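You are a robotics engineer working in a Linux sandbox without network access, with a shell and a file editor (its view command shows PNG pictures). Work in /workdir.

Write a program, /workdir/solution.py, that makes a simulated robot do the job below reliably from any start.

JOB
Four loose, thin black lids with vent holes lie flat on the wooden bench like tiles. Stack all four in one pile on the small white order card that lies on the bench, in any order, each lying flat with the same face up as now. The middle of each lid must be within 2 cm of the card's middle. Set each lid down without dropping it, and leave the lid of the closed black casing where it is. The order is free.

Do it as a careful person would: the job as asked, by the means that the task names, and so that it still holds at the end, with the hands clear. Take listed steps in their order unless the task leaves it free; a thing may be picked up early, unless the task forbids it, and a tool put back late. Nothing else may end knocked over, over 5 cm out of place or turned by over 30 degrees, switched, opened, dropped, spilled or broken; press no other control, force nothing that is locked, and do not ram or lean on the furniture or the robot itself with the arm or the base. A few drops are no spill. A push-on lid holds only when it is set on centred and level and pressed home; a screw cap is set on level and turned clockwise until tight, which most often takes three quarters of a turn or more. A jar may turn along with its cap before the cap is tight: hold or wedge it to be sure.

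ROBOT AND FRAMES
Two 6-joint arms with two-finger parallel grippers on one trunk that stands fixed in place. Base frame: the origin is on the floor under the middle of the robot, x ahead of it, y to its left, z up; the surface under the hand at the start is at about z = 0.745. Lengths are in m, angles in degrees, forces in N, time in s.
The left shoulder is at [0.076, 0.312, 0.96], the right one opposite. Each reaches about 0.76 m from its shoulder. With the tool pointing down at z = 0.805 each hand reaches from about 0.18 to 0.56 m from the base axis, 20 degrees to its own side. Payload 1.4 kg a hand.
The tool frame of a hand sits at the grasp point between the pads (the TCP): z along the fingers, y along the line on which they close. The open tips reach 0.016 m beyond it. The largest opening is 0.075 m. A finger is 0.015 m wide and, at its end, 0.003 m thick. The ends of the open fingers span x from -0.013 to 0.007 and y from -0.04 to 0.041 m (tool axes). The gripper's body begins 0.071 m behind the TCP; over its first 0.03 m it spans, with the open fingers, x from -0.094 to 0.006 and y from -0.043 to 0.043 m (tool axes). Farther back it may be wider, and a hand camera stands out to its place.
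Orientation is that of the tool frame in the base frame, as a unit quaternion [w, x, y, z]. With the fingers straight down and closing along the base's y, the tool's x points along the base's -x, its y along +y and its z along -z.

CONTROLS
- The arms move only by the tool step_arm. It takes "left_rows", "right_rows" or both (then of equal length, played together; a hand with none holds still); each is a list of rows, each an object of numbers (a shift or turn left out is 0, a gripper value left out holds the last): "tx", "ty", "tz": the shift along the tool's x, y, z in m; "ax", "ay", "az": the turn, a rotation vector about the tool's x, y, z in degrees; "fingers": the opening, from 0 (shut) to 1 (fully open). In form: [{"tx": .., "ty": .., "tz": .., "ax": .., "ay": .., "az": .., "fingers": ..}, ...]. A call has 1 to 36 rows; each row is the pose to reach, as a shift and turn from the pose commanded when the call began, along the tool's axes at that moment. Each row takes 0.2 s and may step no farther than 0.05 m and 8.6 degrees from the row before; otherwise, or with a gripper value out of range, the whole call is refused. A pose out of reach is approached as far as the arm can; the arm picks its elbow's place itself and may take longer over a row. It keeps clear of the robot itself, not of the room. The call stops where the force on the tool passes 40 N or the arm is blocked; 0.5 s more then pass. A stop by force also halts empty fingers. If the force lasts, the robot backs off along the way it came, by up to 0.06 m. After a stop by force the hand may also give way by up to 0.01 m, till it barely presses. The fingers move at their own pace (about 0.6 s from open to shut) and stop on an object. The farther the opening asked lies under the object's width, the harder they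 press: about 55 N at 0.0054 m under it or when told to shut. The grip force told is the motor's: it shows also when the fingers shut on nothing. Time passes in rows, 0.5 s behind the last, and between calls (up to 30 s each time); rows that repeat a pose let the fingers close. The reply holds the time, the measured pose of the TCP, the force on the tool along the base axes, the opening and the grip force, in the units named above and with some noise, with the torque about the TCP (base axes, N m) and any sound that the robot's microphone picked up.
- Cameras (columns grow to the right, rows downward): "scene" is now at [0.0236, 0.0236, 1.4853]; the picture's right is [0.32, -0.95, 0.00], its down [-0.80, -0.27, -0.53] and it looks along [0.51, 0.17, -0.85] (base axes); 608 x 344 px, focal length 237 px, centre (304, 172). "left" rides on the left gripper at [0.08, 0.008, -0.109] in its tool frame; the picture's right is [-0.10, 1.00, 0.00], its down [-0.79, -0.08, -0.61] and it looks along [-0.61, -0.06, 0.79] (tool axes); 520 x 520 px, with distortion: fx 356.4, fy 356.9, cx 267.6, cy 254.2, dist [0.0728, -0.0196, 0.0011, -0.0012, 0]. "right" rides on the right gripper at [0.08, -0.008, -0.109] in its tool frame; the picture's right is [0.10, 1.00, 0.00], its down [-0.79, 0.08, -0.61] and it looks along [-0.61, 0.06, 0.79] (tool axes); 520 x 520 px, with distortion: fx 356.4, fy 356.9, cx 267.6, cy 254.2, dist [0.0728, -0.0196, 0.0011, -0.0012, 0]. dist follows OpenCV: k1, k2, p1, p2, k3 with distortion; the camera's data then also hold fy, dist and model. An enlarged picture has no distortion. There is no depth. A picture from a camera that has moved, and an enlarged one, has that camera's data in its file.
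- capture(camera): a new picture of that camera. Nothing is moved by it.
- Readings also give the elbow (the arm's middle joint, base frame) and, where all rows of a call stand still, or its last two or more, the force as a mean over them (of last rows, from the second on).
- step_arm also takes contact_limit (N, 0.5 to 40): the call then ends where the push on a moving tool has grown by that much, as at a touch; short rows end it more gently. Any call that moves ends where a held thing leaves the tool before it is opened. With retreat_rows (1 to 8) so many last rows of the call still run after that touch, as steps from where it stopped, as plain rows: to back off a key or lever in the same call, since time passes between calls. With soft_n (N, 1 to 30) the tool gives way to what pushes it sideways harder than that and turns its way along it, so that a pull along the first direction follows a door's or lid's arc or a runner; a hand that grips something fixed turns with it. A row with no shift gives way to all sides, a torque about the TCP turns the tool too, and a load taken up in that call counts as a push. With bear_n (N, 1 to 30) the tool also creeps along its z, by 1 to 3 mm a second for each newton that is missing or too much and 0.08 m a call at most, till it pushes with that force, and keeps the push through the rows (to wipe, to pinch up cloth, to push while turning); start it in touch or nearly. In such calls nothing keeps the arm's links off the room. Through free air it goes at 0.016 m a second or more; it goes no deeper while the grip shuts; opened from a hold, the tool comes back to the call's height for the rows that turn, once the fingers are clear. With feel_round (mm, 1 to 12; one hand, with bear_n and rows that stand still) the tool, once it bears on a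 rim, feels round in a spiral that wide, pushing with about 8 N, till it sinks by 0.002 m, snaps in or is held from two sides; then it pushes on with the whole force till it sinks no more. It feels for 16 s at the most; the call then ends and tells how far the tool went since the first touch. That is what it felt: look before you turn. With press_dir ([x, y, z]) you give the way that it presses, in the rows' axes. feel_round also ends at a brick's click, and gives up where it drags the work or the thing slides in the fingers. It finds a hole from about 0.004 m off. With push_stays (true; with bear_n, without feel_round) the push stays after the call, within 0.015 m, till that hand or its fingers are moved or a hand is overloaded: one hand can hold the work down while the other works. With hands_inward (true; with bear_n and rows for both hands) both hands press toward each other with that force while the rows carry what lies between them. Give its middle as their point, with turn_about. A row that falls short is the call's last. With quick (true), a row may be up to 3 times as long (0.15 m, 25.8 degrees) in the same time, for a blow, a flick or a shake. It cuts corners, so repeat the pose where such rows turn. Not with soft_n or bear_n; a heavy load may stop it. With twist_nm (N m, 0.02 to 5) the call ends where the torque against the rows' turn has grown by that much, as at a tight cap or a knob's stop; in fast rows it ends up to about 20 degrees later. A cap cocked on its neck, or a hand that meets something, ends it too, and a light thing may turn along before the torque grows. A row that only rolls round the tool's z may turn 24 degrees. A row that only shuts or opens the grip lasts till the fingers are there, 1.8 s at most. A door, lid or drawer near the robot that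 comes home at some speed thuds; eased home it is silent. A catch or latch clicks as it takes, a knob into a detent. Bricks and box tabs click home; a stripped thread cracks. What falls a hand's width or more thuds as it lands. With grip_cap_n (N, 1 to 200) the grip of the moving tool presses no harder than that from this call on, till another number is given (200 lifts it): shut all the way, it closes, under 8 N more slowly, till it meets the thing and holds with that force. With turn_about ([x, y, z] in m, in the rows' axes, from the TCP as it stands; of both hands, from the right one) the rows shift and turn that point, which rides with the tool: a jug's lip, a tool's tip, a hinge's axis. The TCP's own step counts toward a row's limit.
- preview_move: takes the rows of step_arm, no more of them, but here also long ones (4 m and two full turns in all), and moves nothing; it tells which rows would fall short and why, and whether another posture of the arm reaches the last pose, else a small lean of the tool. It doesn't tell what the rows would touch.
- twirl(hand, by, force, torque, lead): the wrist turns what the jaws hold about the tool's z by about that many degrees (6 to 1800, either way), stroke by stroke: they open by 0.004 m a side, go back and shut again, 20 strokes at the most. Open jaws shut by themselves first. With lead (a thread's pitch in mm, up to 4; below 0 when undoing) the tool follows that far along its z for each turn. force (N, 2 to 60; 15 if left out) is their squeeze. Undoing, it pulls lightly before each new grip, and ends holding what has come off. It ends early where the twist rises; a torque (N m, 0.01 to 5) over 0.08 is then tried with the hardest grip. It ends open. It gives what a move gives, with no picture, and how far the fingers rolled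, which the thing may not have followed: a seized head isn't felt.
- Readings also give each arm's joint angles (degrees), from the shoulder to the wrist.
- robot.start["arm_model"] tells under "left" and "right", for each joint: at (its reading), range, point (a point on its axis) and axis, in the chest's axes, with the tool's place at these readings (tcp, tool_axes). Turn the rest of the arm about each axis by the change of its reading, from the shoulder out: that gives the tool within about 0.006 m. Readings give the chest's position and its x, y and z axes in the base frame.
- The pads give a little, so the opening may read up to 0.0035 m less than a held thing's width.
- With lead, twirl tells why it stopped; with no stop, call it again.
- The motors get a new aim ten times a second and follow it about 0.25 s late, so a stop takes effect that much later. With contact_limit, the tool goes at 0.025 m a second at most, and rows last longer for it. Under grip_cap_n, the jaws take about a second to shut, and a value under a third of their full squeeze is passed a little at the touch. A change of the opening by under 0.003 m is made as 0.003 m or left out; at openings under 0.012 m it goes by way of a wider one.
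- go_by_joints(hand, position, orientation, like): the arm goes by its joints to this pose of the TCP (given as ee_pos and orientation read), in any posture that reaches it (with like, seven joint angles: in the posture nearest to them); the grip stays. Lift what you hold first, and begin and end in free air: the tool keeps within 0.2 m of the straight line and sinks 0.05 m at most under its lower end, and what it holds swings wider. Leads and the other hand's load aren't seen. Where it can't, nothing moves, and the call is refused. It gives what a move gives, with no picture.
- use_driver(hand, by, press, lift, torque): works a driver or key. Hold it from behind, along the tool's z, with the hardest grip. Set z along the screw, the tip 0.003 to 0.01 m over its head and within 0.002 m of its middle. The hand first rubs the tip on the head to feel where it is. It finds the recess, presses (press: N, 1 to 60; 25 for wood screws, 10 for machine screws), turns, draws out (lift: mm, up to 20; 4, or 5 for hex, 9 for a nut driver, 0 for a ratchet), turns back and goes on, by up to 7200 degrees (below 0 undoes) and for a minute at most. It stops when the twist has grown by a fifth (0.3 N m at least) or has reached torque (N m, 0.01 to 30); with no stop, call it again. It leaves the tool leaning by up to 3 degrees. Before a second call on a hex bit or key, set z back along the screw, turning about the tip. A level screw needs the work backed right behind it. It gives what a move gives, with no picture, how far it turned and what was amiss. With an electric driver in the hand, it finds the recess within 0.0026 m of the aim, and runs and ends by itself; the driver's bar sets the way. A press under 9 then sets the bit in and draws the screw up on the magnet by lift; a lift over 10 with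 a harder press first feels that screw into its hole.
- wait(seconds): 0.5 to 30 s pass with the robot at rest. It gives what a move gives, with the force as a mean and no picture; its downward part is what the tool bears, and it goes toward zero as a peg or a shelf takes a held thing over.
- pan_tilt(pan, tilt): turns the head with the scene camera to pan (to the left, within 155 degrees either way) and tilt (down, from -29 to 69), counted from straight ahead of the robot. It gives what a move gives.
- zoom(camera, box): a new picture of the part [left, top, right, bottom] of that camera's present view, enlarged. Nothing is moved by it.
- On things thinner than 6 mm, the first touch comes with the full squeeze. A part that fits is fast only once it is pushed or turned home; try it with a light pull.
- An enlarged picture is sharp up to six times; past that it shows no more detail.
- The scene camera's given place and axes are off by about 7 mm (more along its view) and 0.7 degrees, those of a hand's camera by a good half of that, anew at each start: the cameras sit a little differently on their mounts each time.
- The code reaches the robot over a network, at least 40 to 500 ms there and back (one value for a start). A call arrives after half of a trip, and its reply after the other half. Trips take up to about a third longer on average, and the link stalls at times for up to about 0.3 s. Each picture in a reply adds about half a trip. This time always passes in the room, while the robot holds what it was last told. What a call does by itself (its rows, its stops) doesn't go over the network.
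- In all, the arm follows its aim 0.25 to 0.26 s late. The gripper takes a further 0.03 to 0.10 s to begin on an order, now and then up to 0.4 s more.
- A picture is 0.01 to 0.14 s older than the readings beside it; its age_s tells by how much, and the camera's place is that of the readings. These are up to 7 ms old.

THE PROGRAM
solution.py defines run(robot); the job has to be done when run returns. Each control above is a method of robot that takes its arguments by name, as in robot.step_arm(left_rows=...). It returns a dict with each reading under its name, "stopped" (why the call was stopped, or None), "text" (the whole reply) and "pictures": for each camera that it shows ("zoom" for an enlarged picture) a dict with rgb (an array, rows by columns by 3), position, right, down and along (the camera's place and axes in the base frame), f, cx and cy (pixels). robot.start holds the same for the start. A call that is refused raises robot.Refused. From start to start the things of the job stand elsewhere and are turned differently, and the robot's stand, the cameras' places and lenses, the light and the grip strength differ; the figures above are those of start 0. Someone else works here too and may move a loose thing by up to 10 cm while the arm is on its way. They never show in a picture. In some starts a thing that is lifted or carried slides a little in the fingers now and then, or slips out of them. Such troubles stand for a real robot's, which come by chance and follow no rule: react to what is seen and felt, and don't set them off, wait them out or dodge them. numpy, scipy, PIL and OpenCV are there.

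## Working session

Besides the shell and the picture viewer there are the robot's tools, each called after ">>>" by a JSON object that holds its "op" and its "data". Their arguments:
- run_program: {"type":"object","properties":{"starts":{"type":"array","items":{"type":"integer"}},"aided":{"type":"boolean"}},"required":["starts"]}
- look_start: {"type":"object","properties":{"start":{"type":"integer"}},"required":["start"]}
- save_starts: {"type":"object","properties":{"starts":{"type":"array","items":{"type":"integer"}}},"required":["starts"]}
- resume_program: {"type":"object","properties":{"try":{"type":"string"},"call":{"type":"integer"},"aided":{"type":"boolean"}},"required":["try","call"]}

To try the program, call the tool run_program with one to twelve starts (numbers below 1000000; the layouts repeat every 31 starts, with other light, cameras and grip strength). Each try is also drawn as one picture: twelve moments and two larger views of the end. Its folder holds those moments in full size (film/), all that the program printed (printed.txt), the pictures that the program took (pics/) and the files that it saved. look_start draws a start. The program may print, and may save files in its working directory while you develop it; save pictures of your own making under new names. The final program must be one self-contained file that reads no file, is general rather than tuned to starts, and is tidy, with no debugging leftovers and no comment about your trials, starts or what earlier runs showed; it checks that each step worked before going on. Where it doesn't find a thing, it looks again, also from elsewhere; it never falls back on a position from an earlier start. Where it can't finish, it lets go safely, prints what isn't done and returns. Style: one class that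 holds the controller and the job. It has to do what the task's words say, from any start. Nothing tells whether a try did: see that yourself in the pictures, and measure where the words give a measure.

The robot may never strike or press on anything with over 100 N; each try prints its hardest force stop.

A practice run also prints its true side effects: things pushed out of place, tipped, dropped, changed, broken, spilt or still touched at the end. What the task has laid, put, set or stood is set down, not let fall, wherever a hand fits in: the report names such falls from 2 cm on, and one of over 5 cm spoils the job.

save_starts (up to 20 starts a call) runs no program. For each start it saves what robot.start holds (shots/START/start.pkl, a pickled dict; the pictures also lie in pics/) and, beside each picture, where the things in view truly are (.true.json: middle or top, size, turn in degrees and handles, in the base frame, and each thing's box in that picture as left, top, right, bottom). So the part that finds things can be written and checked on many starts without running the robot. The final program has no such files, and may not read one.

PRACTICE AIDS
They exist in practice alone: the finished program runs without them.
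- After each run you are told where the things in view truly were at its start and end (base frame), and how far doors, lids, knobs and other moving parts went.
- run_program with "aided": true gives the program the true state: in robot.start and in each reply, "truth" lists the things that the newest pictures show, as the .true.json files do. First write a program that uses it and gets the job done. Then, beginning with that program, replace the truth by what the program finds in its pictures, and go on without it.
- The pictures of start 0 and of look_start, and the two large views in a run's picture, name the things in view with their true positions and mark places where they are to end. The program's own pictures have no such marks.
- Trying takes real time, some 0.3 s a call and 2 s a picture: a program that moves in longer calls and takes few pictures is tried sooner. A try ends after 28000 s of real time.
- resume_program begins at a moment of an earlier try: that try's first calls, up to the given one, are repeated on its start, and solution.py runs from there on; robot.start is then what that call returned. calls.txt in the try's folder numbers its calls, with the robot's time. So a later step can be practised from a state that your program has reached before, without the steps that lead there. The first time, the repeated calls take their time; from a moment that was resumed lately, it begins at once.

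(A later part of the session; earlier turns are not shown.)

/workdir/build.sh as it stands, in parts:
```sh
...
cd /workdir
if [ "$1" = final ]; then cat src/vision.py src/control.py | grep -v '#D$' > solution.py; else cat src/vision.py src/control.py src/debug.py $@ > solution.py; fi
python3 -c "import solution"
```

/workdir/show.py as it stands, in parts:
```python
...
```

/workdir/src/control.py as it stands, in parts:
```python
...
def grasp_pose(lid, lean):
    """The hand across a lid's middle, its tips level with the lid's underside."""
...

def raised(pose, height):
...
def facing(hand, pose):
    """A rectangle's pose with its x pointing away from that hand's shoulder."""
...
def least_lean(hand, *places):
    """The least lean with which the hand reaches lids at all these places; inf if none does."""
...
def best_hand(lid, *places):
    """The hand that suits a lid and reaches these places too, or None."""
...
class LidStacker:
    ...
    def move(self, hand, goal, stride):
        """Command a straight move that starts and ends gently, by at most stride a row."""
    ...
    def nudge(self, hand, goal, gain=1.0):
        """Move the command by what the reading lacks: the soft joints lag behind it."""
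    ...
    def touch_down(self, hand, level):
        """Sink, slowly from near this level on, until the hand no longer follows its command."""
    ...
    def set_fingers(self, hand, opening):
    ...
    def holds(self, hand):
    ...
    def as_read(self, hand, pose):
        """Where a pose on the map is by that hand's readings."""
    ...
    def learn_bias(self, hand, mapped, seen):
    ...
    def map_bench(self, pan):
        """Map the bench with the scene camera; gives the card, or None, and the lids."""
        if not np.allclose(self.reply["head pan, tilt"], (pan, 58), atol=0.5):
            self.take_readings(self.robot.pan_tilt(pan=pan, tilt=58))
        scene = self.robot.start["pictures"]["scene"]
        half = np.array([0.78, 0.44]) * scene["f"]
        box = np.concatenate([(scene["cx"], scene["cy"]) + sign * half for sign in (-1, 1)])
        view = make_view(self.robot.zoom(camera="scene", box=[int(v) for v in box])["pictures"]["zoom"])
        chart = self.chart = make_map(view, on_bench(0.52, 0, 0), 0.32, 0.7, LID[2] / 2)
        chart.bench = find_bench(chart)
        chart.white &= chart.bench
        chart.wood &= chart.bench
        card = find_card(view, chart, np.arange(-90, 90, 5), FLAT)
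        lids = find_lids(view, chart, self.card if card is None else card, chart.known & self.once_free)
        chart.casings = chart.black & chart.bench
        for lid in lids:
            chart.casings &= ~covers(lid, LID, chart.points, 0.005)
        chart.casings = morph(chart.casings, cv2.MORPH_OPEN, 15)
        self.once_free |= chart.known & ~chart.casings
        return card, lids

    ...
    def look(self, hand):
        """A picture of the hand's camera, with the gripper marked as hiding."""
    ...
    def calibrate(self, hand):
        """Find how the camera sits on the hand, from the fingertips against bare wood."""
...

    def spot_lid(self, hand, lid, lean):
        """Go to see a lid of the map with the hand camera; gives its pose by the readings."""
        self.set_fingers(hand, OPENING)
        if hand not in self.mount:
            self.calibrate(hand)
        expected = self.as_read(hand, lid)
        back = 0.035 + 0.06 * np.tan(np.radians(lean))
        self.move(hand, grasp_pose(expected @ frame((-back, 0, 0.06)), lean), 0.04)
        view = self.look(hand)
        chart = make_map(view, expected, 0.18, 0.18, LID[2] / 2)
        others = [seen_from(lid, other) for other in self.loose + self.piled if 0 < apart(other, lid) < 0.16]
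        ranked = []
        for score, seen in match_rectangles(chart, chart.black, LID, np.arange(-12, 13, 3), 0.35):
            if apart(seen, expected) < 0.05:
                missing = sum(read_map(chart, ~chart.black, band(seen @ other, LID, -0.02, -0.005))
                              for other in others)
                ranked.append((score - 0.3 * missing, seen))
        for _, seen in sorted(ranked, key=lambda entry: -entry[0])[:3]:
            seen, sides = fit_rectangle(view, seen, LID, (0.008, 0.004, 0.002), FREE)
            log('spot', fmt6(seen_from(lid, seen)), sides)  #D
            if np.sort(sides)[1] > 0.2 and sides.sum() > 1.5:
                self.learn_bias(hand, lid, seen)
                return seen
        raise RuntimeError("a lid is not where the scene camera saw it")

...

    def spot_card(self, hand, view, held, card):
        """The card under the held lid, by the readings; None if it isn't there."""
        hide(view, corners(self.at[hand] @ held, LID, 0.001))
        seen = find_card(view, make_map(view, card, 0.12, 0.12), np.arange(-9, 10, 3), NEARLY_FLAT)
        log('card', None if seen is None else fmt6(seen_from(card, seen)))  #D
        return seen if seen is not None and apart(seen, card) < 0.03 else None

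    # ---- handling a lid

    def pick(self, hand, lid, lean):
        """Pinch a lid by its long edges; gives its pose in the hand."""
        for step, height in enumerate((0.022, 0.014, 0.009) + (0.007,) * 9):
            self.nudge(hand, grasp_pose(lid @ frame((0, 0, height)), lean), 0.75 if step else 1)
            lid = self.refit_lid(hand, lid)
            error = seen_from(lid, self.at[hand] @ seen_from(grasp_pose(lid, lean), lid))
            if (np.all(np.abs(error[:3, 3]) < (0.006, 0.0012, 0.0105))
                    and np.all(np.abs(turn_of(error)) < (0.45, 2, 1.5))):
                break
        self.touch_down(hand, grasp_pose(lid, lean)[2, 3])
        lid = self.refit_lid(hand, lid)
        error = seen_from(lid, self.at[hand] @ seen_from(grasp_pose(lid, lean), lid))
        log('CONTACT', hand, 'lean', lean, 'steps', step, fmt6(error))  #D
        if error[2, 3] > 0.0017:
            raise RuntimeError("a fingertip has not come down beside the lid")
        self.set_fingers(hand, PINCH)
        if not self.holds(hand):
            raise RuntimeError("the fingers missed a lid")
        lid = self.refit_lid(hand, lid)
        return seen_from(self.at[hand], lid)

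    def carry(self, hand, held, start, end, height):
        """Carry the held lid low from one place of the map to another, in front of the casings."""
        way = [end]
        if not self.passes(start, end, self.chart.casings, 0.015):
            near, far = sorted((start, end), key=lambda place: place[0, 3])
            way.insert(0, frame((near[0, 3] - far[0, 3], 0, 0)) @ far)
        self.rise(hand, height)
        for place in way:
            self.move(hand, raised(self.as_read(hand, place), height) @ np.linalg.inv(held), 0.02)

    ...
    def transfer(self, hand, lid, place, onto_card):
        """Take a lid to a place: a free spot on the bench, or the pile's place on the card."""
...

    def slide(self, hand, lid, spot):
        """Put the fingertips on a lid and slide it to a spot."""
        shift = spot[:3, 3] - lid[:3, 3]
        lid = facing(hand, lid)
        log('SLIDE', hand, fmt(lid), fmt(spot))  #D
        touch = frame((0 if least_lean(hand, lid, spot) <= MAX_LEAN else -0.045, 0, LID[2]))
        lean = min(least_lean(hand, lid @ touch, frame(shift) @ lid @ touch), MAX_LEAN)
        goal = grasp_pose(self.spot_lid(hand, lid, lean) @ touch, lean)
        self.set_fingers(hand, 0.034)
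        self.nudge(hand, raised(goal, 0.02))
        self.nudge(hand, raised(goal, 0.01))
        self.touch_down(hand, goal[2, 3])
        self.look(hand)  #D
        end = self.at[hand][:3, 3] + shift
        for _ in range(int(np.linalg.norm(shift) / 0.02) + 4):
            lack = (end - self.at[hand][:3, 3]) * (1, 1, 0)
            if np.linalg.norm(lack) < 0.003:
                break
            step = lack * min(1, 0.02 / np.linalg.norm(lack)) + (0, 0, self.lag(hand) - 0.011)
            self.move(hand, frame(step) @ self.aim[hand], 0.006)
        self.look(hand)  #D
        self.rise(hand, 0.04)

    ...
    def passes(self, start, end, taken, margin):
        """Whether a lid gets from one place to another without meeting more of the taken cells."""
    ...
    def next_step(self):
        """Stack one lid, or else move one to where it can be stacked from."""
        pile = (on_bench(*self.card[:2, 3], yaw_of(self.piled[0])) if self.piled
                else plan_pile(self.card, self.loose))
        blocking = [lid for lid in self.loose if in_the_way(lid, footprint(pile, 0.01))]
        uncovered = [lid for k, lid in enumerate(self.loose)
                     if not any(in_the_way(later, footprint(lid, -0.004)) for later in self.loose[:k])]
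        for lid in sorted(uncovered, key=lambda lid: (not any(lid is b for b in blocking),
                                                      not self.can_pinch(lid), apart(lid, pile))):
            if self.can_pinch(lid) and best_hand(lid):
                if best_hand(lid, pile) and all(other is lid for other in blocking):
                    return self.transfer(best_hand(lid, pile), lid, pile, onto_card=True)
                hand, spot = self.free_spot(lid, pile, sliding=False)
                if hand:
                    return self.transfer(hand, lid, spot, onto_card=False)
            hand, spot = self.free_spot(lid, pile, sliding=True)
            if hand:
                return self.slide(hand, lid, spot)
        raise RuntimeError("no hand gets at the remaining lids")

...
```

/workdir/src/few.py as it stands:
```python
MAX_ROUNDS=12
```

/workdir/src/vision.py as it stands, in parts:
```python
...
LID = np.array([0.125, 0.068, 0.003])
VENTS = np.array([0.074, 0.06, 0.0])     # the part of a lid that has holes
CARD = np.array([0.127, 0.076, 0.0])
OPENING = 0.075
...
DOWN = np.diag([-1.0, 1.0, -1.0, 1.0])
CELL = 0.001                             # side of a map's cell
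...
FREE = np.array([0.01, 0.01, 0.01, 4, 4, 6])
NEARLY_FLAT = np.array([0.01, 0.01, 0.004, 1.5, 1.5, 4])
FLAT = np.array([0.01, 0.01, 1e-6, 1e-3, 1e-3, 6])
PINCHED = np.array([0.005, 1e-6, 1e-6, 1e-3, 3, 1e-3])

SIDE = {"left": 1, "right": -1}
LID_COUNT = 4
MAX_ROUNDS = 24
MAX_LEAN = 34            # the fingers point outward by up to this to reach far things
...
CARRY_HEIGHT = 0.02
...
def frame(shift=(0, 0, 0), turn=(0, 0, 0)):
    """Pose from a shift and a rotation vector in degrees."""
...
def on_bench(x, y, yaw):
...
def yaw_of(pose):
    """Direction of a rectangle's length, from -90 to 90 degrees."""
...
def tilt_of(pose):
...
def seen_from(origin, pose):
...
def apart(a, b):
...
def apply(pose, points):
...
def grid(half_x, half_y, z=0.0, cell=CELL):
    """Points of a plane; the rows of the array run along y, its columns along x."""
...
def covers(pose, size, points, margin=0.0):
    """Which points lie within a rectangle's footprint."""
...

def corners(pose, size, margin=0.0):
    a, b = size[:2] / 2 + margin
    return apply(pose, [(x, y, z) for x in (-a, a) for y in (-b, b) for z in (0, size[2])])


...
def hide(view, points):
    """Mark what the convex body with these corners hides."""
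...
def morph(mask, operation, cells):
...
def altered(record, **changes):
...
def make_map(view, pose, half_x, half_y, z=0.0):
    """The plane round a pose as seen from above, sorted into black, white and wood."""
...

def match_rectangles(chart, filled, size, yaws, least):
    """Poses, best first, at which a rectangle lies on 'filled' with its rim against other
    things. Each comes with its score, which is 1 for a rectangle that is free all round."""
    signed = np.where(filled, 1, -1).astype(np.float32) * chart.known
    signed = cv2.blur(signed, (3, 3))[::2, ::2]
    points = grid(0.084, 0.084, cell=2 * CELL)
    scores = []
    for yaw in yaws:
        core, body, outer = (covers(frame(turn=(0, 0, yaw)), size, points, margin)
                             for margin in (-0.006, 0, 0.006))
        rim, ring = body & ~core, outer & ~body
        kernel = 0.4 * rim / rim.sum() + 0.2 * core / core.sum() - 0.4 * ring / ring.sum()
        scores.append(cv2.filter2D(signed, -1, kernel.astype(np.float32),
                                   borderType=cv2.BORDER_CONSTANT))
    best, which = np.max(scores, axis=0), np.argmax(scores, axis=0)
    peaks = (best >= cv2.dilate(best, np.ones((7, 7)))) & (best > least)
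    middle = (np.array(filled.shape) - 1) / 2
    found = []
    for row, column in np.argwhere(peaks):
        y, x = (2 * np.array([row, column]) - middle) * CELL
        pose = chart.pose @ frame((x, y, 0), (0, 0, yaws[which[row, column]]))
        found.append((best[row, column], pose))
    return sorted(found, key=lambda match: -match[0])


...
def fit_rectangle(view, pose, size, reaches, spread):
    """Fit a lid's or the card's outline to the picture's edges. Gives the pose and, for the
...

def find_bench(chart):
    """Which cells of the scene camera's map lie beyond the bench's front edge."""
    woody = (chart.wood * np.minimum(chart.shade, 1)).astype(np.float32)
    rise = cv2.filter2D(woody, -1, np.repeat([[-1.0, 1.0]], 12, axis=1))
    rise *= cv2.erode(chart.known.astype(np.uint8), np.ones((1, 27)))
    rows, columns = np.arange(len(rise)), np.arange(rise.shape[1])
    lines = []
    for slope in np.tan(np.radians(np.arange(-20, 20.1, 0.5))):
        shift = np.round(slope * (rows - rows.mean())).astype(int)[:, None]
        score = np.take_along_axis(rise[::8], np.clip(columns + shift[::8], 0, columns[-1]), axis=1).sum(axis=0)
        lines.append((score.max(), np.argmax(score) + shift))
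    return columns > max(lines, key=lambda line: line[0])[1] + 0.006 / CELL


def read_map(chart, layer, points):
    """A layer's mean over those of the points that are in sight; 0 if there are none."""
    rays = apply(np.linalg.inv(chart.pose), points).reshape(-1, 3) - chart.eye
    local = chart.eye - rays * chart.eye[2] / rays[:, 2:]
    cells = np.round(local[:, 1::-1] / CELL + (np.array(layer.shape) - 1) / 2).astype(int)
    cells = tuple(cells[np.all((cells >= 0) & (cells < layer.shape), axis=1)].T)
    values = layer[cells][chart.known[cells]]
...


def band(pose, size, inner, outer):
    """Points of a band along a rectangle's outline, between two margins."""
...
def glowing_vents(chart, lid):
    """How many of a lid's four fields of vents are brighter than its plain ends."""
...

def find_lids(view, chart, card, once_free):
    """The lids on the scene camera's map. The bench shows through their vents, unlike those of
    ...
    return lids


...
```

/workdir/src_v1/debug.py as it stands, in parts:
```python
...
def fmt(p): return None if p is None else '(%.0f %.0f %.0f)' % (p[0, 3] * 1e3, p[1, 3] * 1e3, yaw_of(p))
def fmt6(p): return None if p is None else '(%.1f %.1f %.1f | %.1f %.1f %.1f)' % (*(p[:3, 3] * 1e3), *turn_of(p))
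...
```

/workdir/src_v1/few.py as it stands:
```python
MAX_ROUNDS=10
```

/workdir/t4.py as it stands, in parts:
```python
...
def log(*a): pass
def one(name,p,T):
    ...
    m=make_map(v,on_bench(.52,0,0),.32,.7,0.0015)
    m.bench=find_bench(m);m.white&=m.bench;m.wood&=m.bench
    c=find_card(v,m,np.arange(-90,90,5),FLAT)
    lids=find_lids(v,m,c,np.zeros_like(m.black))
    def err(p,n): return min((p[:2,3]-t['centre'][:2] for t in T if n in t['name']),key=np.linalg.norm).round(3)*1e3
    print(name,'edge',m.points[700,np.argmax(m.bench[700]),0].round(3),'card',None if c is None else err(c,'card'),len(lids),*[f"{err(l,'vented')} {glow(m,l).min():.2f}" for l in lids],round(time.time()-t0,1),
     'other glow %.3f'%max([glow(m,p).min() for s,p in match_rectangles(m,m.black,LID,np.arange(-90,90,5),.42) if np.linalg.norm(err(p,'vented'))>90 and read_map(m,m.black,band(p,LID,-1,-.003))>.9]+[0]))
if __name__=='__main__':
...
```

```bash
cd /workdir && for s in 12 10 6; do echo == $s; grep -v '    \.' runs/009_start$s/log.txt | grep -E 'survey|TRANS|SLIDE|PRINT|card|CONTACT|spot' | cut -c1-150 | awk '/card\?/{p=$0;next} /survey/{p=""} {if(p!="")print $0, substr(p,index(p,"card?")); else print; p=""}'; done
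```

```text
== 12
[4] survey 0 (405 29 -4) ['(524 330 -0)', '(498 -403 0)', '(541 114 -0)', '(399 -159 0)']
[4] TRANSFER left (541 114 -0) (405 29 -39) True
[8] spot (12.0 -11.8 2.2 | -2.4 -2.0 4.6) [1. 1. 1. 1.]
[18] CONTACT left lean 14 steps 2 (1.7 -0.3 0.5 | 0.3 -0.2 0.0)
[23] card (-10.0 -5.4 3.1 | -0.5 1.1 0.1) card? [0.12 0.   0.42 0.1 ] True
[25] card (-0.5 -0.3 -0.9 | -0.5 0.2 -0.2) card? [0.35 0.09 0.37 0.38] True
[27] card (-0.7 0.2 -0.1 | -0.1 0.1 -0.0) card? [0.32 0.12 0.33 0.45] True
[29] card (-0.1 0.3 -0.0 | 0.1 -0.0 0.0) card? [0.41 0.09 0.32 0.45] True
[41] survey 0 (405 29 -4) ['(524 330 -0)', '(498 -403 0)', '(398 -159 0)', '(409 26 -39)']
[41] TRANSFER right (398 -159 0) (405 29 -39) True
[45] spot (7.2 -3.9 -1.1 | -0.2 -1.2 2.3) [0.65 1.   1.   1.  ]
[57] CONTACT right lean 2 steps 3 (1.5 -0.6 0.5 | 0.2 -0.2 0.3)
[62] card None card? [0.   0.   0.3  0.02] True
[63] PRINT Trouble: the card is not where the scene camera saw it.
[78] survey 0 (405 29 -4) ['(524 330 -0)', '(498 -403 0)', '(403 -154 0)', '(409 26 -39)']
[78] TRANSFER right (403 -154 0) (405 29 -39) True
[80] spot (6.2 -4.2 -1.0 | -0.7 -1.6 2.2) [1. 1. 1. 1.]
[90] CONTACT right lean 2 steps 2 (1.3 -1.0 0.7 | -0.3 0.2 0.2)
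[95] card None card? [0.   0.   0.28 0.02] True
[97] card None card? [0.   0.   0.37 0.  ] True
[99] card None card? [0.   0.   0.28 0.  ] True
[110] survey 0 (405 29 -4) ['(524 330 -0)', '(408 26 -39)', '(498 -403 0)']
[110] TRANSFER left (524 330 -0) (405 29 -39) True
[112] spot (12.8 -4.6 -0.0 | -0.1 -2.3 5.0) [1. 1. 1. 1.]
[125] CONTACT left lean 2 steps 3 (0.7 0.5 1.1 | 0.3 -0.2 -0.0)
[130] card None
[132] card None card? [0.   0.   0.38 0.1 ] False
[134] card None card? [0.   0.   0.4  0.08] True
[146] survey 0 (405 29 -4) ['(498 -403 0)', '(418 37 -40)', '(408 25 -39)']
[146] TRANSFER right (498 -403 0) (405 29 -40) True
[148] spot (5.5 -9.6 -1.0 | -1.6 -0.9 1.9) [1. 1. 1. 1.]
[158] CONTACT right lean 2 steps 2 (-0.1 0.6 0.5 | -0.1 0.2 -0.3)
[163] card None card? [0. 0. 0. 0.] True
[165] card None card? [0.   0.   0.25 0.  ] True
[167] card None card? [0.   0.   0.27 0.  ] True
[169] card None card? [0.   0.03 0.1  0.28] True
[180] survey 0 (405 29 -4) ['(420 38 -40)', '(408 25 -39)']
[180] SLIDE left (420 38 -40) (515 93 -40)
[182] spot (14.6 -9.7 -0.6 | -0.2 -1.7 5.1) [0.77 0.   0.   1.  ]
[182] spot (33.3 -8.0 0.2 | -0.4 -1.7 5.1) [0.   0.71 0.   0.97]
[182] spot (20.5 -34.8 -0.0 | 3.6 -13.6 8.8) [0.58 1.   0.44 0.03]
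[202] survey 0 (405 29 -5) ['(510 58 -31)', '(409 25 -39)', '(449 29 49)', '(440 63 -29)']
[202] SLIDE left (510 58 -31) (542 114 -31)
[204] spot (32.1 -15.1 -31.4 | -1.2 -40.9 12.5) [0.03 1.   0.17 0.03]
[204] spot (11.9 -9.3 9.4 | -8.5 -0.5 4.5) [0.   1.   0.54 0.42]
[223] survey 0 (405 29 -4) ['(531 106 -40)', '(440 64 -29)', '(409 25 -39)']
[223] SLIDE left (440 64 -29) (385 159 -29)
[225] spot (16.9 -8.5 -23.5 | -22.8 -41.6 -3.1) [0.35 1.   0.   1.  ]
[232] PRINT Trouble: the left hand stopped: stopped in row 5 (left hand): the force on the tool passed its limit at 41 N (the readings are from after 
[236] survey 0 (405 29 -4) ['(532 106 -40)', '(408 25 -40)', '(447 28 49)']
[236] SLIDE right (447 28 49) (447 -112 49)
[238] spot (-2.0 -2.2 6.7 | 12.9 5.9 12.1) [0.94 0.19 0.44 0.19]
[238] spot (7.2 13.3 -6.3 | -11.3 -1.4 -1.0) [1.   1.   0.05 0.07]
[238] PRINT Trouble: a lid is not where the scene camera saw it.
[241] survey 0 (405 29 -4) ['(532 106 -40)', '(408 25 -40)', '(447 28 48)']
[241] SLIDE right (447 28 48) (447 -112 48)
[243] spot (5.6 0.4 -1.4 | -0.4 1.3 13.5) [0.13 1.   0.34 0.19]
[243] spot (6.9 15.1 -6.6 | -11.2 -1.4 -0.3) [1.   1.   0.05 0.07]
[243] PRINT Trouble: a lid is not where the scene camera saw it.
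[246] survey 0 (405 29 -4) ['(532 106 -40)', '(408 25 -40)', '(448 28 48)']
[246] SLIDE right (448 28 48) (448 -112 48)
[248] spot (6.5 0.2 -2.9 | -0.6 0.5 14.5) [0.13 1.   0.37 0.2 ]
[270] survey 0 (405 29 -3) ['(472 -101 -27)', '(532 106 -40)', '(431 44 -32)', '(408 25 -40)']
[270] TRANSFER right (472 -101 -27) (472 -121 -40) False
[272] spot (8.2 0.2 -0.6 | 0.1 -1.6 2.5) [1. 1. 1. 1.]
[285] CONTACT right lean 2 steps 3 (1.5 0.7 0.7 | 0.2 -0.4 -0.1)
[300] PRINT Not done: only 1 of the four lids are known to be stacked on the card.
== 10
[4] survey 0 (433 33 -9) ['(581 223 -0)', '(431 -176 -1)', '(456 -339 -0)', '(510 120 -0)']
[4] TRANSFER left (510 120 -0) (433 33 -45) True
[8] spot (2.2 -19.7 0.0 | -4.4 -0.7 1.6) [1. 1. 1. 1.]
[23] CONTACT left lean 4 steps 3 (4.2 -1.9 1.4 | -0.8 -1.1 0.2)
[28] card None
[30] PRINT Trouble: the card is not where the scene camera saw it.
[44] survey 0 (433 33 -9) ['(431 -176 -0)', '(581 223 -0)', '(456 -339 -0)', '(511 113 -1)']
[44] TRANSFER left (511 113 -1) (433 33 -45) True
[46] spot (2.1 -20.3 0.1 | -4.5 -0.6 1.5) [1. 1. 1. 1.]
[59] CONTACT left lean 6 steps 3 (1.5 -0.2 0.9 | 0.1 -0.4 -0.1)
[64] card None
[66] card None
[68] card None
[70] card None
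[72] card None card? [0.   0.53 0.   0.  ] True
[74] card None
[86] survey 0 (433 33 -9) ['(431 -176 -0)', '(581 223 -0)', '(456 -339 -0)', '(436 33 -45)']
[86] TRANSFER right (431 -176 -0) (433 33 -45) True
[90] spot (0.5 -8.7 -2.4 | 0.6 0.7 -1.2) [1. 1. 1. 1.]
[102] CONTACT right lean 2 steps 3 (2.4 0.6 0.7 | -0.0 -0.4 -0.1)
[107] card None
[109] card None
[111] card None
[113] card None
[124] survey 0 (433 32 -9) ['(434 34 -45)', '(581 223 -0)', '(456 -339 -0)']
[124] TRANSFER left (581 223 -0) (433 32 -45) True
[126] spot (6.3 -18.0 0.9 | -4.3 -1.4 0.9) [1. 1. 1. 1.]
[137] CONTACT left lean 14 steps 2 (2.1 -0.4 0.5 | 0.2 -0.5 0.1)
[142] card None
[144] card None
[146] card None
[148] card None card? [0.   0.   0.45 0.  ] True
[161] survey 0 (433 33 -9) ['(456 -339 -0)', '(434 33 -46)', '(451 27 -46)']
[161] SLIDE left (451 27 -46) (528 104 -46)
[163] spot (16.1 -18.0 -12.1 | -9.1 -28.3 -2.5) [0.   1.   0.08 0.92]
[163] spot (-6.9 -28.0 8.0 | -7.7 2.2 -1.0) [0.97 0.1  0.86 0.12]
[163] spot (12.5 -26.5 12.6 | -4.9 -1.6 0.3) [0.   0.9  0.73 0.07]
[163] PRINT Trouble: a lid is not where the scene camera saw it.
[166] survey 0 (433 33 -9) ['(456 -339 -0)', '(434 33 -46)', '(451 27 -45)']
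[166] SLIDE left (451 27 -45) (528 104 -45)
[168] spot (25.1 -18.9 -6.5 | -5.6 -11.5 -0.2) [0.06 1.   0.07 1.  ]
[168] spot (-6.7 -28.3 7.8 | -7.6 2.2 -1.1) [0.97 0.19 0.78 0.14]
[168] spot (0.3 -26.0 14.9 | -3.1 -7.6 2.7) [0.   0.9  0.64 0.03]
[168] PRINT Trouble: a lid is not where the scene camera saw it.
[171] survey 0 (433 33 -9) ['(456 -339 -0)', '(434 33 -46)', '(451 27 -46)']
[171] SLIDE left (451 27 -46) (528 104 -46)
[173] spot (15.0 -18.8 -5.8 | -6.7 -19.6 -1.1) [0.   1.   0.08 0.93]
[173] spot (-6.7 -28.3 8.0 | -7.6 2.2 -0.9) [0.97 0.16 1.   0.14]
[173] spot (11.0 -27.2 11.9 | -3.9 -3.3 1.1) [0.   0.9  0.85 0.05]
[173] PRINT Trouble: a lid is not where the scene camera saw it.
[176] survey 0 (433 33 -9) ['(456 -339 -0)', '(434 32 -46)', '(451 27 -46)']
[176] SLIDE left (451 27 -46) (529 104 -46)
[178] spot (14.7 -19.0 -5.3 | -7.0 -19.3 -1.0) [0.   1.   0.12 0.93]
[178] spot (-6.6 -28.2 8.0 | -7.7 2.0 -1.0) [0.97 0.13 0.78 0.12]
[178] spot (-12.1 -20.9 26.2 | -4.1 -4.4 1.0) [0.94 0.9  0.66 0.9 ]
[204] survey 0 (433 33 -10) ['(436 33 -44)', '(456 -339 -0)', '(513 89 -57)']
[204] TRANSFER left (513 89 -57) (433 33 -44) True
[206] spot (20.4 -12.9 3.3 | -3.1 -4.1 1.5) [1. 1. 1. 1.]
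[221] CONTACT left lean 10 steps 4 (-0.2 1.4 0.7 | 0.3 -0.3 0.4)
[226] card None
[228] card None
[230] card None
[232] card None
[234] card None
[246] survey 0 (433 33 -9) ['(456 -339 -0)', '(437 33 -44)']
[246] TRANSFER right (456 -339 -0) (433 33 -44) True
[248] spot (1.5 -10.3 -2.4 | 0.7 0.4 -1.3) [1. 1. 1. 1.]
[260] CONTACT right lean 2 steps 3 (-0.8 0.8 0.7 | 0.0 0.2 0.0)
[265] card None
[267] card None
[269] card None
[280] survey 0 (433 33 -9) ['(436 32 -44)']
[280] PRINT All four lids are stacked on the card.
== 6
[4] survey 0 (420 84 -2) ['(412 -326 4)', '(468 325 3)', '(367 -141 4)', '(434 205 4)']
[4] TRANSFER left (434 205 4) (420 84 33) True
[8] spot (7.2 7.3 -1.4 | 1.6 -0.9 -4.2) [1. 1. 1. 1.]
[20] CONTACT left lean 2 steps 3 (2.2 -0.4 0.3 | 0.1 -0.3 -0.1)
[25] card (-3.0 -0.5 1.5 | -0.2 0.3 -0.1) card? [0.38 0.03 0.28 0.32] True
[27] card (-0.1 -0.6 -0.0 | 0.0 -0.1 -0.0) card? [0.44 0.   0.2  0.37] True
[29] card (-0.1 -0.6 -0.0 | 0.0 0.1 0.0) card? [0.41 0.   0.23 0.33] True
[39] survey 0 (420 84 -1) ['(412 -326 4)', '(468 325 3)', '(367 -141 4)', '(421 86 33)']
[39] TRANSFER right (367 -141 4) (420 84 33) True
[43] spot (4.8 5.0 -1.1 | -0.8 -0.0 -0.4) [1. 1. 1. 1.]
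[56] CONTACT right lean 16 steps 3 (3.6 1.0 -0.3 | 0.2 -0.3 0.0)
[61] card None card? [0.62 0.   0.02 0.25] False
[62] PRINT Trouble: the card is not where the scene camera saw it.
[76] survey 0 (420 84 -1) ['(412 -326 4)', '(468 325 3)', '(370 -141 4)', '(421 86 33)']
[76] TRANSFER right (370 -141 4) (420 84 33) True
[78] spot (4.8 5.1 -0.9 | -0.9 0.0 -0.3) [1. 1. 1. 1.]
[92] CONTACT right lean 18 steps 4 (1.1 -1.0 -0.3 | 0.1 0.0 -0.1)
[97] card (-1.4 6.3 8.1 | -0.3 -0.5 -0.7) card? [0.62 0.   0.08 0.38] True
[99] card (0.1 1.0 -1.3 | 1.0 0.1 0.0) card? [0.5  0.09 0.33 0.28] True
[101] card (-0.1 0.2 0.1 | 0.3 -0.1 0.0) card? [0.44 0.12 0.35 0.27] True
[103] card (0.0 -0.0 -0.2 | -0.2 0.1 0.0) card? [0.53 0.09 0.4  0.3 ] True
[114] survey 0 (420 84 -1) ['(421 85 32)', '(412 -326 4)', '(468 325 3)']
[114] TRANSFER left (468 325 3) (420 84 32) True
[116] spot (7.2 10.2 -1.7 | 1.6 -0.3 -3.8) [1. 1. 1. 1.]
[133] CONTACT left lean 2 steps 5 (-1.2 0.5 0.1 | -0.2 0.4 0.0)
[138] card (-3.2 -3.5 2.0 | -0.2 -0.5 -0.8) card? [0.29 0.03 0.3  0.25] True
[140] card (0.5 -0.3 -0.1 | 0.1 0.3 0.1) card? [0.38 0.   0.17 0.33] True
[142] card (-0.1 -0.4 -0.2 | -0.2 -0.1 -0.1) card? [0.41 0.   0.13 0.33] True
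[152] survey 0 (420 84 -1) ['(422 85 32)', '(412 -326 4)']
[152] TRANSFER right (412 -326 4) (420 84 32) True
[154] spot (1.0 4.3 -3.2 | -1.3 1.2 -0.4) [1. 1. 1. 1.]
[167] CONTACT right lean 18 steps 3 (3.7 -0.3 -0.3 | -0.1 -0.5 -0.2)
[172] card (2.1 8.0 9.2 | 0.8 -1.5 -0.6) card? [0.56 0.   0.08 0.35] True
[174] card (-0.3 0.5 -0.4 | 0.7 -0.8 -0.5) card? [0.29 0.15 0.3  0.23] True
[176] card (0.4 -0.0 0.7 | -0.2 0.7 0.5) card? [0.47 0.09 0.38 0.3 ] True
[189] survey 0 (420 84 -1) ['(423 86 32)']
[189] PRINT All four lids are stacked on the card.
```

```bash
cd /workdir && python3 show.py '009_start12' 4 .75 62 99 134 169 && cp pics/a.png pics/b.png && python3 show.py '009_start10' 4 .75 28 74 113 148 && python3 -c "
import cv2,numpy as np
cv2.imwrite('pics/a.png',np.vstack([cv2.imread('pics/b.png'),cv2.imread('pics/a.png')]))"
```

```text
(no output)
```

View /workdir/pics/a.png

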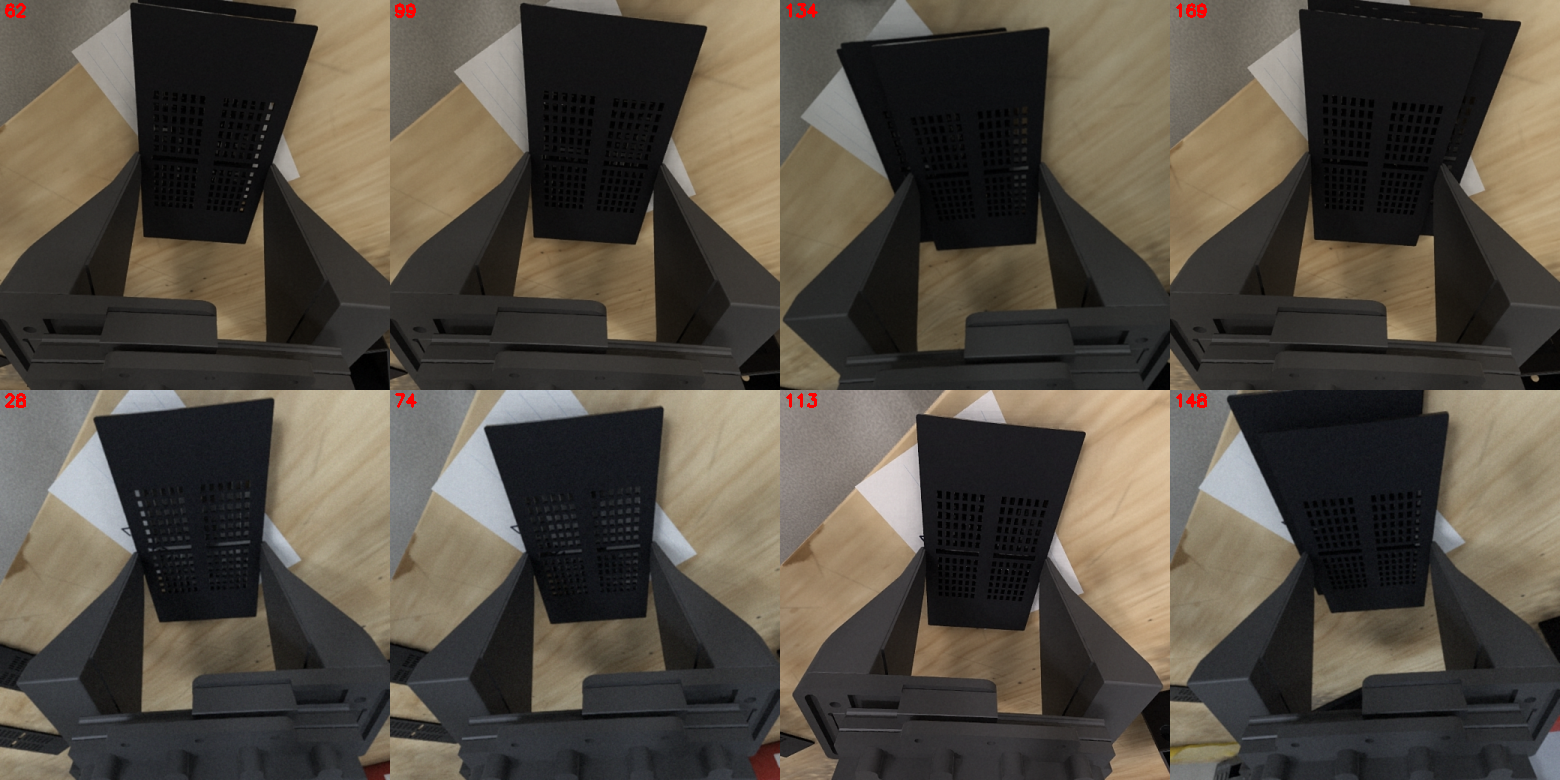

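```bash
cd /workdir && cp -r src src_v2 && python3 - <<'E'
s=open('src/vision.py').read()
s=s.replace('''NEARLY_FLAT = np.array([0.01, 0.01, 0.004, 1.5, 1.5, 4])
''','''SLIGHT = np.array([0.003, 0.003, 0.003, 1.2, 1.2, 1.8])
''')
s=s.replace('''PINCHED = np.array([0.005, 1e-6, 1e-6, 1e-3, 3, 1e-3])
''','''LENGTHWISE = np.array([0.01, 1e-6, 1e-6, 1e-3, 1e-3, 1e-3])
''')
s=s.replace('''def match_rectangles(chart, filled, size, yaws, least):
    """Poses, best first, at which a rectangle lies on 'filled' with its rim against other
    things. Each comes with its score, which is 1 for a rectangle that is free all round."""
''','''def match_rectangles(chart, filled, size, yaws, least, group=(np.eye(4),)):
    """Poses, best first, at which a rectangle, or a group of them, lies on 'filled' with its rim
    against other things. Their scores are over 'least', where 1 is for one free all round."""
''')
s=s.replace('''    points = grid(0.084, 0.084, cell=2 * CELL)
''','''    points = grid(0.11, 0.11, cell=2 * CELL)
''')
s=s.replace('''        core, body, outer = (covers(frame(turn=(0, 0, yaw)), size, points, margin)
                             for margin in (-0.006, 0, 0.006))
''','''        turned = [frame(turn=(0, 0, yaw)) @ member for member in group]
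        core, body, outer = (covered(turned, size, points, margin) for margin in (-0.006, 0, 0.006))
''')
s=s.replace('''    found = []
    for row, column in np.argwhere(peaks):
        y, x = (2 * np.array([row, column]) - middle) * CELL
        pose = chart.pose @ frame((x, y, 0), (0, 0, yaws[which[row, column]]))
        found.append((best[row, column], pose))
    return sorted(found, key=lambda match: -match[0])
''','''    for peak in np.argwhere(peaks)[np.argsort(-best[peaks])]:
        y, x = (2 * peak - middle) * CELL
        yield chart.pose @ frame((x, y, 0), (0, 0, yaws[which[tuple(peak)]]))
''')
s=s.replace('''def corners(pose''','''def covered(poses, size, points, margin=0.0):
    """Which points lie within the footprint of any of these rectangles."""
    inside = np.zeros(points.shape[:-1], bool)
    for pose in poses:
        inside |= covers(pose, size, points, margin)
    return inside


def beyond(edge, points):
    """How far points lie on the inner side of the bench's edge."""
    return apply(np.linalg.inv(edge), points)[..., 0]


def corners(pose''')
a=s.index('def find_bench');b=s.index('def read_map')
s=s[:a]+'''def find_bench_edge(chart):
    """The bench's front edge on the scene camera's map, as a pose with its x pointing inward."""
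    woody = (chart.wood * np.minimum(chart.shade, 1)).astype(np.float32)
    rise = cv2.filter2D(woody, -1, np.repeat([[-1.0, 1.0]], 12, axis=1))
    rise *= cv2.erode(chart.known.astype(np.uint8), np.ones((1, 27)))
    rows, columns, middle = np.arange(0, len(rise), 8)[:, None], np.arange(rise.shape[1]), len(rise) // 2
    lines = []
    for yaw in np.arange(-20, 20.1, 0.5):
        shift = np.round(np.tan(np.radians(yaw)) * (middle - rows)).astype(int)
        score = rise[rows, np.clip(columns + shift, 0, columns[-1])].sum(axis=0)
        lines.append((score.max(), on_bench(*chart.points[middle, np.argmax(score), :2], yaw)))
    return max(lines, key=lambda line: line[0])[1]


'''+s[b:]
a=s.index('def find_lids')
s=s[:a]+'''def find_lids(view, chart, piles, once_free):
    """The lids on the scene camera's map. The bench shows through their vents, unlike those of the
    casings. Where no casing stood, another lid may darken some of the vents, and at a pile all."""
    bench = altered(chart, known=chart.known & chart.bench)
    lids, unclaimed = [], chart.black & chart.bench
    for lid in match_rectangles(bench, chart.black, LID, np.arange(-90, 90, 4), 0.42):
        body = apply(lid, grid(*(LID[:2] / 2 - 0.003), cell=2 * CELL))
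        if (read_map(chart, chart.bench, body) < 0.5 or read_map(chart, unclaimed, body) < 0.06
                or read_map(bench, chart.black, body[~covers(lid, VENTS, body)]) < 0.85):
            continue
        lid, sides = fit_rectangle(view, lid, LID, (0.006, 0.005), FLAT)
        if any(apart(lid, pile) < 0.06 for pile in piles):
            needed = 0
        else:
            needed = 1 if read_map(chart, once_free, body) > 0.9 else 4
        if sides.sum() > 1.2 and glowing_vents(chart, lid) >= needed:
            lids.append(on_bench(*lid[:2, 3], yaw_of(lid)))
            unclaimed &= ~covers(lid, LID, chart.points, 0.004)
    return lids


def uncovered(chart, edge, margin):
    """A map with only bare wood and card in sight, from a margin beyond the bench's edge on."""
    return altered(chart, known=(chart.white | chart.wood) & (beyond(edge, chart.points) > margin)
                   & ~morph(chart.black, cv2.MORPH_DILATE, 5))


def shows_card(bare, card, slack):
    """Whether an uncovered map is white within this outline and not round it."""
    return (covers(card, CARD, bare.points[bare.white & bare.known]).sum() > 100
            and read_map(bare, bare.white, band(card, CARD, -1, -slack)) > 0.8
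            and read_map(bare, bare.white, band(card, CARD, slack, 0.012)) < 0.15)


def find_card(view, bare, yaws, spread):
    """The card on an uncovered map, where lids may hide most of it, or None."""
    for card in match_rectangles(bare, bare.white, CARD, yaws, 0.05):
        if shows_card(bare, card, 0.005):
            card, sides = fit_rectangle(view, card, CARD, (0.006, 0.004, 0.003), spread)
            log('   card?', sides, shows_card(bare, card, 0.003))  #D
            if sides[:2].max() > 0.08 and sides[2:].max() > 0.08 and shows_card(bare, card, 0.003):
                return card
    return None
'''
open('src/vision.py','w').write(s)

s=open('src/control.py').read()
a=s.index('        chart.bench = find_bench(chart)');b=s.index('        self.once_free |=')
s=s[:a]+'''        chart.edge = find_bench_edge(chart)
        chart.bench = beyond(chart.edge, chart.points) > 0.006
        card = find_card(view, uncovered(chart, chart.edge, 0.006), np.arange(-90, 90, 5), FLAT)
        piles = self.piled + self.loose + ([] if card is None else [card])
        lids = find_lids(view, chart, piles, chart.known & self.once_free)
        chart.casings = morph(chart.black & chart.bench & ~covered(lids, LID, chart.points, 0.005),
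                              cv2.MORPH_OPEN, 15)
'''+s[b:]
a=s.index('    def spot_lid');b=s.index('    # ---- handling a lid')
s=s[:a]+'''    def look_at(self, hand, place, lean):
        """Take the empty hand to where its camera sees a place of the map, and look."""
        self.set_fingers(hand, OPENING)
        if hand not in self.mount:
            self.calibrate(hand)
        back = 0.035 + 0.06 * np.tan(np.radians(lean))
        self.move(hand, grasp_pose(self.as_read(hand, place) @ frame((-back, 0, 0.06)), lean), 0.04)
        return self.look(hand)

    def spot_lid(self, hand, lid, lean, exactly):
        """Go to see a lid of the map with the hand camera; gives its pose by the readings."""
        view = self.look_at(hand, lid, lean)
        expected = self.as_read(hand, lid)
        chart = make_map(view, expected, 0.18, 0.18, LID[2] / 2)
        chart.known &= beyond(expected @ seen_from(lid, self.chart.edge), chart.points) > 0
        group = [seen_from(lid, other) for other in self.loose + self.piled]
        matches = [match for match in match_rectangles(chart, chart.black, LID, NEAR_YAWS, 0.35, group)
                   if apart(match, expected) < 0.05]
        for match in matches[:3]:
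            seen, sides = fit_rectangle(view, match, LID, (0.008, 0.004, 0.002), FREE)
            log('spot', fmt6(seen_from(lid, match)), fmt6(seen_from(lid, seen)), sides)  #D
            change = seen_from(match, seen)
            exact = np.sort(sides)[1] > 0.2 and sides.sum() > 2.2 and tilt_of(change) < 9 and abs(change[2, 3]) < 0.02
            if exact or not exactly:
                self.learn_bias(hand, lid, seen if exact else match)
                return self.as_read(hand, lid)
        raise RuntimeError("a lid is not where the scene camera saw it")

    def refit_lid(self, hand, lid):
        seen, sides = fit_rectangle(self.look(hand), lid, LID, (0.006, 0.003, 0.002), SLIGHT)
        log('refit', fmt6(seen_from(lid, seen)), sides, 'hand', fmt6(seen_from(seen, self.at[hand] @ DOWN)))  #D
        if np.sort(sides)[1] < 0.2 or sides.sum() < 1.3:
            raise RuntimeError("a lid is not where the hand camera saw it")
        return seen

    def refit_held(self, hand, view, held):
        """The held lid's pose in the hand, in which it can slide. Its far end tells: round its near
        end, the pile shows from under it."""
        if not self.holds(hand):
            raise RuntimeError("a lid has slipped out of the fingers")
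        lid = self.at[hand] @ held
        far_half = altered(view, clear=view.clear.copy())
        hide(far_half, corners(lid @ frame((-0.05, 0, 0)), LID / 2, 0.02))
        seen, sides = fit_rectangle(far_half, lid, LID, (0.018, 0.006, 0.003), LENGTHWISE)
        log('held', fmt6(seen_from(lid, seen)), sides)  #D
        return seen_from(self.at[hand], seen) if sides[1] > 0.6 else held

    def card_map(self, view, card, margin):
        edge = card @ seen_from(self.card, self.chart.edge)
        return uncovered(make_map(view, card, 0.12, 0.12), edge, margin)

    def spot_card(self, hand, pile, lean):
        """Go to see the card with the hand camera; gives its pose by the readings, or None."""
        for shift in ((0.01, 0, 0), (0.02, 0.03, 0.02), (0.02, -0.03, 0.02)):
            view = self.look_at(hand, pile @ frame(shift), lean)
            expected = self.as_read(hand, self.card)
            seen = find_card(view, self.card_map(view, expected, 0.015), NEAR_YAWS, FREE)
            log('CARD', None if seen is None else fmt6(seen_from(self.card, seen)))  #D
            if seen is not None and apart(seen, expected) < 0.05 and tilt_of(seen) < 9:
                self.learn_bias(hand, self.card, seen)
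                return seen
        return None

    def refit_card(self, hand, view, held, card):
        """The card under the held lid, by the readings; None if it isn't there."""
        hide(view, corners(self.at[hand] @ held, LID, 0.001))
        seen, sides = fit_rectangle(view, card, CARD, (0.01, 0.006, 0.003), SLIGHT)
        log('card', fmt6(seen_from(card, seen)), sides, shows_card(self.card_map(view, seen, 0.006), seen, 0.003))  #D
        return seen if sides.sum() > 0.2 and shows_card(self.card_map(view, seen, 0.006), seen, 0.003) else None

'''+s[b:]
a=s.index('    def carry');b=s.index('    def slide')
s=s[:a]+'''    def take(self, hand, lid, place):
        """Pick up a lid of the map, with the lean that it and a place need; gives its pose in the hand."""
        log('TRANSFER', hand, fmt(lid), fmt(place))  #D
        seen = self.spot_lid(hand, lid, least_lean(hand, lid, place), exactly=True)
        held = self.pinch(hand, seen, min(least_lean(hand, seen, self.as_read(hand, place)), MAX_LEAN))
        self.rise(hand, CARRY_HEIGHT + self.stacked * LID[2])
        return held

    def carry(self, hand, held, start, end):
        """Carry the held lid low from one place of the map to another, in front of the casings."""
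        way = [end]
        if not self.passes(start, end, self.chart.casings, 0.015):
            near, far = sorted((start, end), key=lambda place: place[0, 3])
            way.insert(0, frame((near[0, 3] - far[0, 3], 0, 0)) @ far)
        for place in way:
            goal = raised(self.as_read(hand, place), CARRY_HEIGHT + self.stacked * LID[2])
            self.move(hand, goal @ np.linalg.inv(held), 0.02)

    def set_down(self, hand, level):
        """Lower the held lid till it lies, take the push off it and let go."""
        self.touch_down(hand, level)
        self.move(hand, raised(self.at[hand], -0.003), 0.01)
        self.set_fingers(hand, OPENING)
        self.rise(hand, 0.04)

    def put_aside(self, hand, lid, spot):
        lid, spot = facing(hand, lid), facing(hand, spot)
        self.carry(hand, self.take(hand, lid, spot), lid, spot)
        self.set_down(hand, self.as_read(hand, spot)[2, 3] + 0.003)

    def stack(self, hand, lid, pile):
        """Put a lid on the pile. The first time the hand camera misses the card, the card may have
        been moved; after that it has been seen again by the scene camera and is only hidden."""
        lid, pile = facing(hand, lid), facing(hand, pile)
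        hidden = self.missed_card is not None and apart(self.missed_card, self.card) < 0.005
        card = self.spot_card(hand, pile, least_lean(hand, lid, pile))
        if card is None and hidden:
            if self.piled:
                self.spot_lid(hand, facing(hand, self.piled[0]), least_lean(hand, lid, pile), exactly=False)
            card = self.as_read(hand, self.card)
        if card is not None:
            held = self.take(hand, lid, pile)
            bias_at_lid = self.bias[hand]
            self.learn_bias(hand, self.card, card)
            self.carry(hand, held, lid, pile)
            goal = self.centre_on_card(hand, held, pile, hidden)
            if goal is not None:
                self.set_down(hand, goal[2, 3])
                self.stacked += 1
                return
            self.bias[hand] = bias_at_lid
            self.carry(hand, held, pile, lid)
        self.missed_card = self.card
        raise RuntimeError("the card is not where the scene camera saw it")

    def centre_on_card(self, hand, held, pile, confirmed):
        """Bring the held lid close over the pile. Gives the hand's pose at which the lid will
        lie, or None if the card has gone."""
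        card = self.as_read(hand, self.card)
        top = seen_from(self.card, raised(pile, self.stacked * LID[2]))
        for height in (0.012, 0.008, 0.007, 0.007, 0.007, 0.007):
            view = self.look(hand)
            held = self.refit_held(hand, view, held)
            seen = self.refit_card(hand, view, held, card)
            if seen is not None:
                card, confirmed = seen, True
            elif not confirmed:
                return None
            error = seen_from(card @ top, self.at[hand] @ held)
            log('over', fmt6(error))  #D
            if np.all(np.abs(error[:3, 3]) < (0.003, 0.002, 0.011)) and tilt_of(error) < 3:
                break
            self.nudge(hand, card @ top @ frame((0, 0, height)) @ np.linalg.inv(held), 0.8)
        return card @ top @ np.linalg.inv(held)

'''+s[b:]
s=s.replace('def pick(self','def pinch(self')
s=s.replace('return self.transfer(best_hand(lid, pile), lid, pile, onto_card=True)','return self.stack(best_hand(lid, pile), lid, pile)')
s=s.replace('return self.transfer(hand, lid, spot, onto_card=False)','return self.put_aside(hand, lid, spot)')
s=s.replace('self.spot_lid(hand, lid, lean) @ touch','self.spot_lid(hand, lid, lean, exactly=False) @ touch')
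s=s.replace('uncovered = [lid for k','topmost = [lid for k').replace('sorted(uncovered,','sorted(topmost,')
open('src/control.py','w').write(s)
s=open('src/vision.py').read()
s=s.replace('''
SIDE = {''','''NEAR_YAWS = np.arange(-12, 13, 3)

SIDE = {''')
open('src/vision.py','w').write(s)
E
sed -i 's/m.bench=find_bench(m);m.white&=m.bench;m.wood&=m.bench/m.edge=find_bench_edge(m);m.bench=beyond(m.edge,m.points)>.006/; s/c=find_card(v,m,/c=find_card(v,uncovered(m,m.edge,.006),/; s/find_lids(v,m,c,/find_lids(v,m,[c],/; s/for s,p in match_rect/for p in match_rect/' t4.py
python3 t4.py; echo "MAX_ROUNDS=14" > src/few.py; bash build.sh src/few.py
```

```text
004_start0/ edge 0.319 card [ 2. -7.] 4 [ 4. -4.] 0.23 [  5. -15.] 0.26 [ 4. -5.] 0.29 [ 3. -9.] 0.31 1.6 other glow 0.000
005_start15 edge 0.316 card [ 7. -5.] 4 [ 8. -5.] 0.22 [ 8. -5.] 0.29 [ 8. -5.] 0.28 [ 8. -5.] 0.35 1.5 other glow 0.004
005_start16 edge 0.393 card [24. -2.] 4 [ 26. -11.] 0.26 [24.  1.] 0.31 [25. -7.] 0.26 [26.  3.] 0.18 1.6 other glow 0.001
005_start17 edge 0.299 card [-2. 11.] 4 [ 1. 12.] 0.18 [-2. 11.] 0.25 [ 0. 11.] 0.28 [-3. 14.] 0.22 1.6 other glow 0.009
005_start8/ edge 0.328 card [ -6. -14.] 4 [ -8. -11.] 0.19 [-13.  -9.] 0.15 [ -1. -16.] 0.19 [ -3. -14.] 0.23 1.5 other glow 0.002
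006_start0 edge 0.319 card [ 2. -7.] 4 [ 3. -5.] 0.21 [  4. -15.] 0.26 [ 3. -5.] 0.27 [ 3. -9.] 0.32 1.6 other glow 0.000
007_start4 edge 0.333 card [-8.  3.] 4 [-9.  2.] 0.24 [-7.  3.] 0.23 [-6.  3.] 0.22 [-8.  2.] 0.26 1.6 other glow 0.004
008_start16 edge 0.393 card [24. -2.] 4 [ 26. -11.] 0.25 [26.  3.] 0.21 [24.  1.] 0.31 [25. -7.] 0.27 1.6 other glow 0.031
008_start3 edge 0.387 card [8. 3.] 4 [ 8. -5.] 0.29 [ 9. -2.] 0.27 [13.  8.] 0.29 [11.  7.] 0.30 1.4 other glow 0.027
008_start4 edge 0.333 card [-8.  3.] 4 [-9.  2.] 0.21 [-7.  3.] 0.22 [-8.  2.] 0.25 [-5.  3.] 0.22 1.6 other glow 0.004
008_start8 edge 0.328 card [ -6. -14.] 4 [ -8. -11.] 0.18 [-12.  -9.] 0.14 [ -1. -16.] 0.22 [ -4. -14.] 0.25 1.5 other glow 0.003
009_start1 edge 0.307 card [12. -4.] 4 [13. -3.] 0.20 [12. -3.] 0.21 [11. -5.] 0.29 [12. -4.] 0.22 1.5 other glow 0.008
009_start10 edge 0.36 card [-2. 11.] 4 [-1. 12.] 0.27 [-0. 11.] 0.32 [-0. 11.] 0.29 [-1. 11.] 0.34 1.4 other glow 0.009
009_start11 edge 0.322 card [ 9. -7.] 4 [ 12. -10.] 0.21 [ 5. -7.] 0.24 [10. -9.] 0.33 [ 3. -3.] 0.26 1.4 other glow 0.012
009_start12 edge 0.339 card [-6.  7.] 4 [-8.  7.] 0.23 [-3.  8.] 0.16 [-6.  8.] 0.21 [-4.  7.] 0.20 1.4 other glow 0.006
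009_start13 edge 0.335 card [-6. -2.] 4 [-8. -3.] 0.28 [-9. -5.] 0.26 [-3. -2.] 0.22 [-4. -2.] 0.30 1.3 other glow 0.007
009_start2 edge 0.306 card [8. 6.] 4 [11.  0.] 0.26 [5. 9.] 0.25 [7. 7.] 0.38 [10.  2.] 0.28 1.4 other glow 0.000
009_start5 edge 0.371 card [-4.  2.] 4 [-3.  3.] 0.23 [-6.  0.] 0.25 [-4.  3.] 0.28 [-5.  1.] 0.33 1.3 other glow 0.009
009_start6 edge 0.308 card [-4. -8.] 4 [-1. -6.] 0.31 [ -5. -11.] 0.20 [-2. -7.] 0.32 [-4. -9.] 0.31 1.5 other glow 0.002
009_start7 edge 0.355 card [11.  2.] 4 [11.  5.] 0.22 [12.  0.] 0.25 [13.  4.] 0.31 [12. -1.] 0.26 1.4 other glow 0.012
009_start9 edge 0.387 card [12.  4.] 4 [14.  7.] 0.17 [12.  2.] 0.22 [11.  3.] 0.19 [13.  5.] 0.23 1.4 other glow 0.016
```

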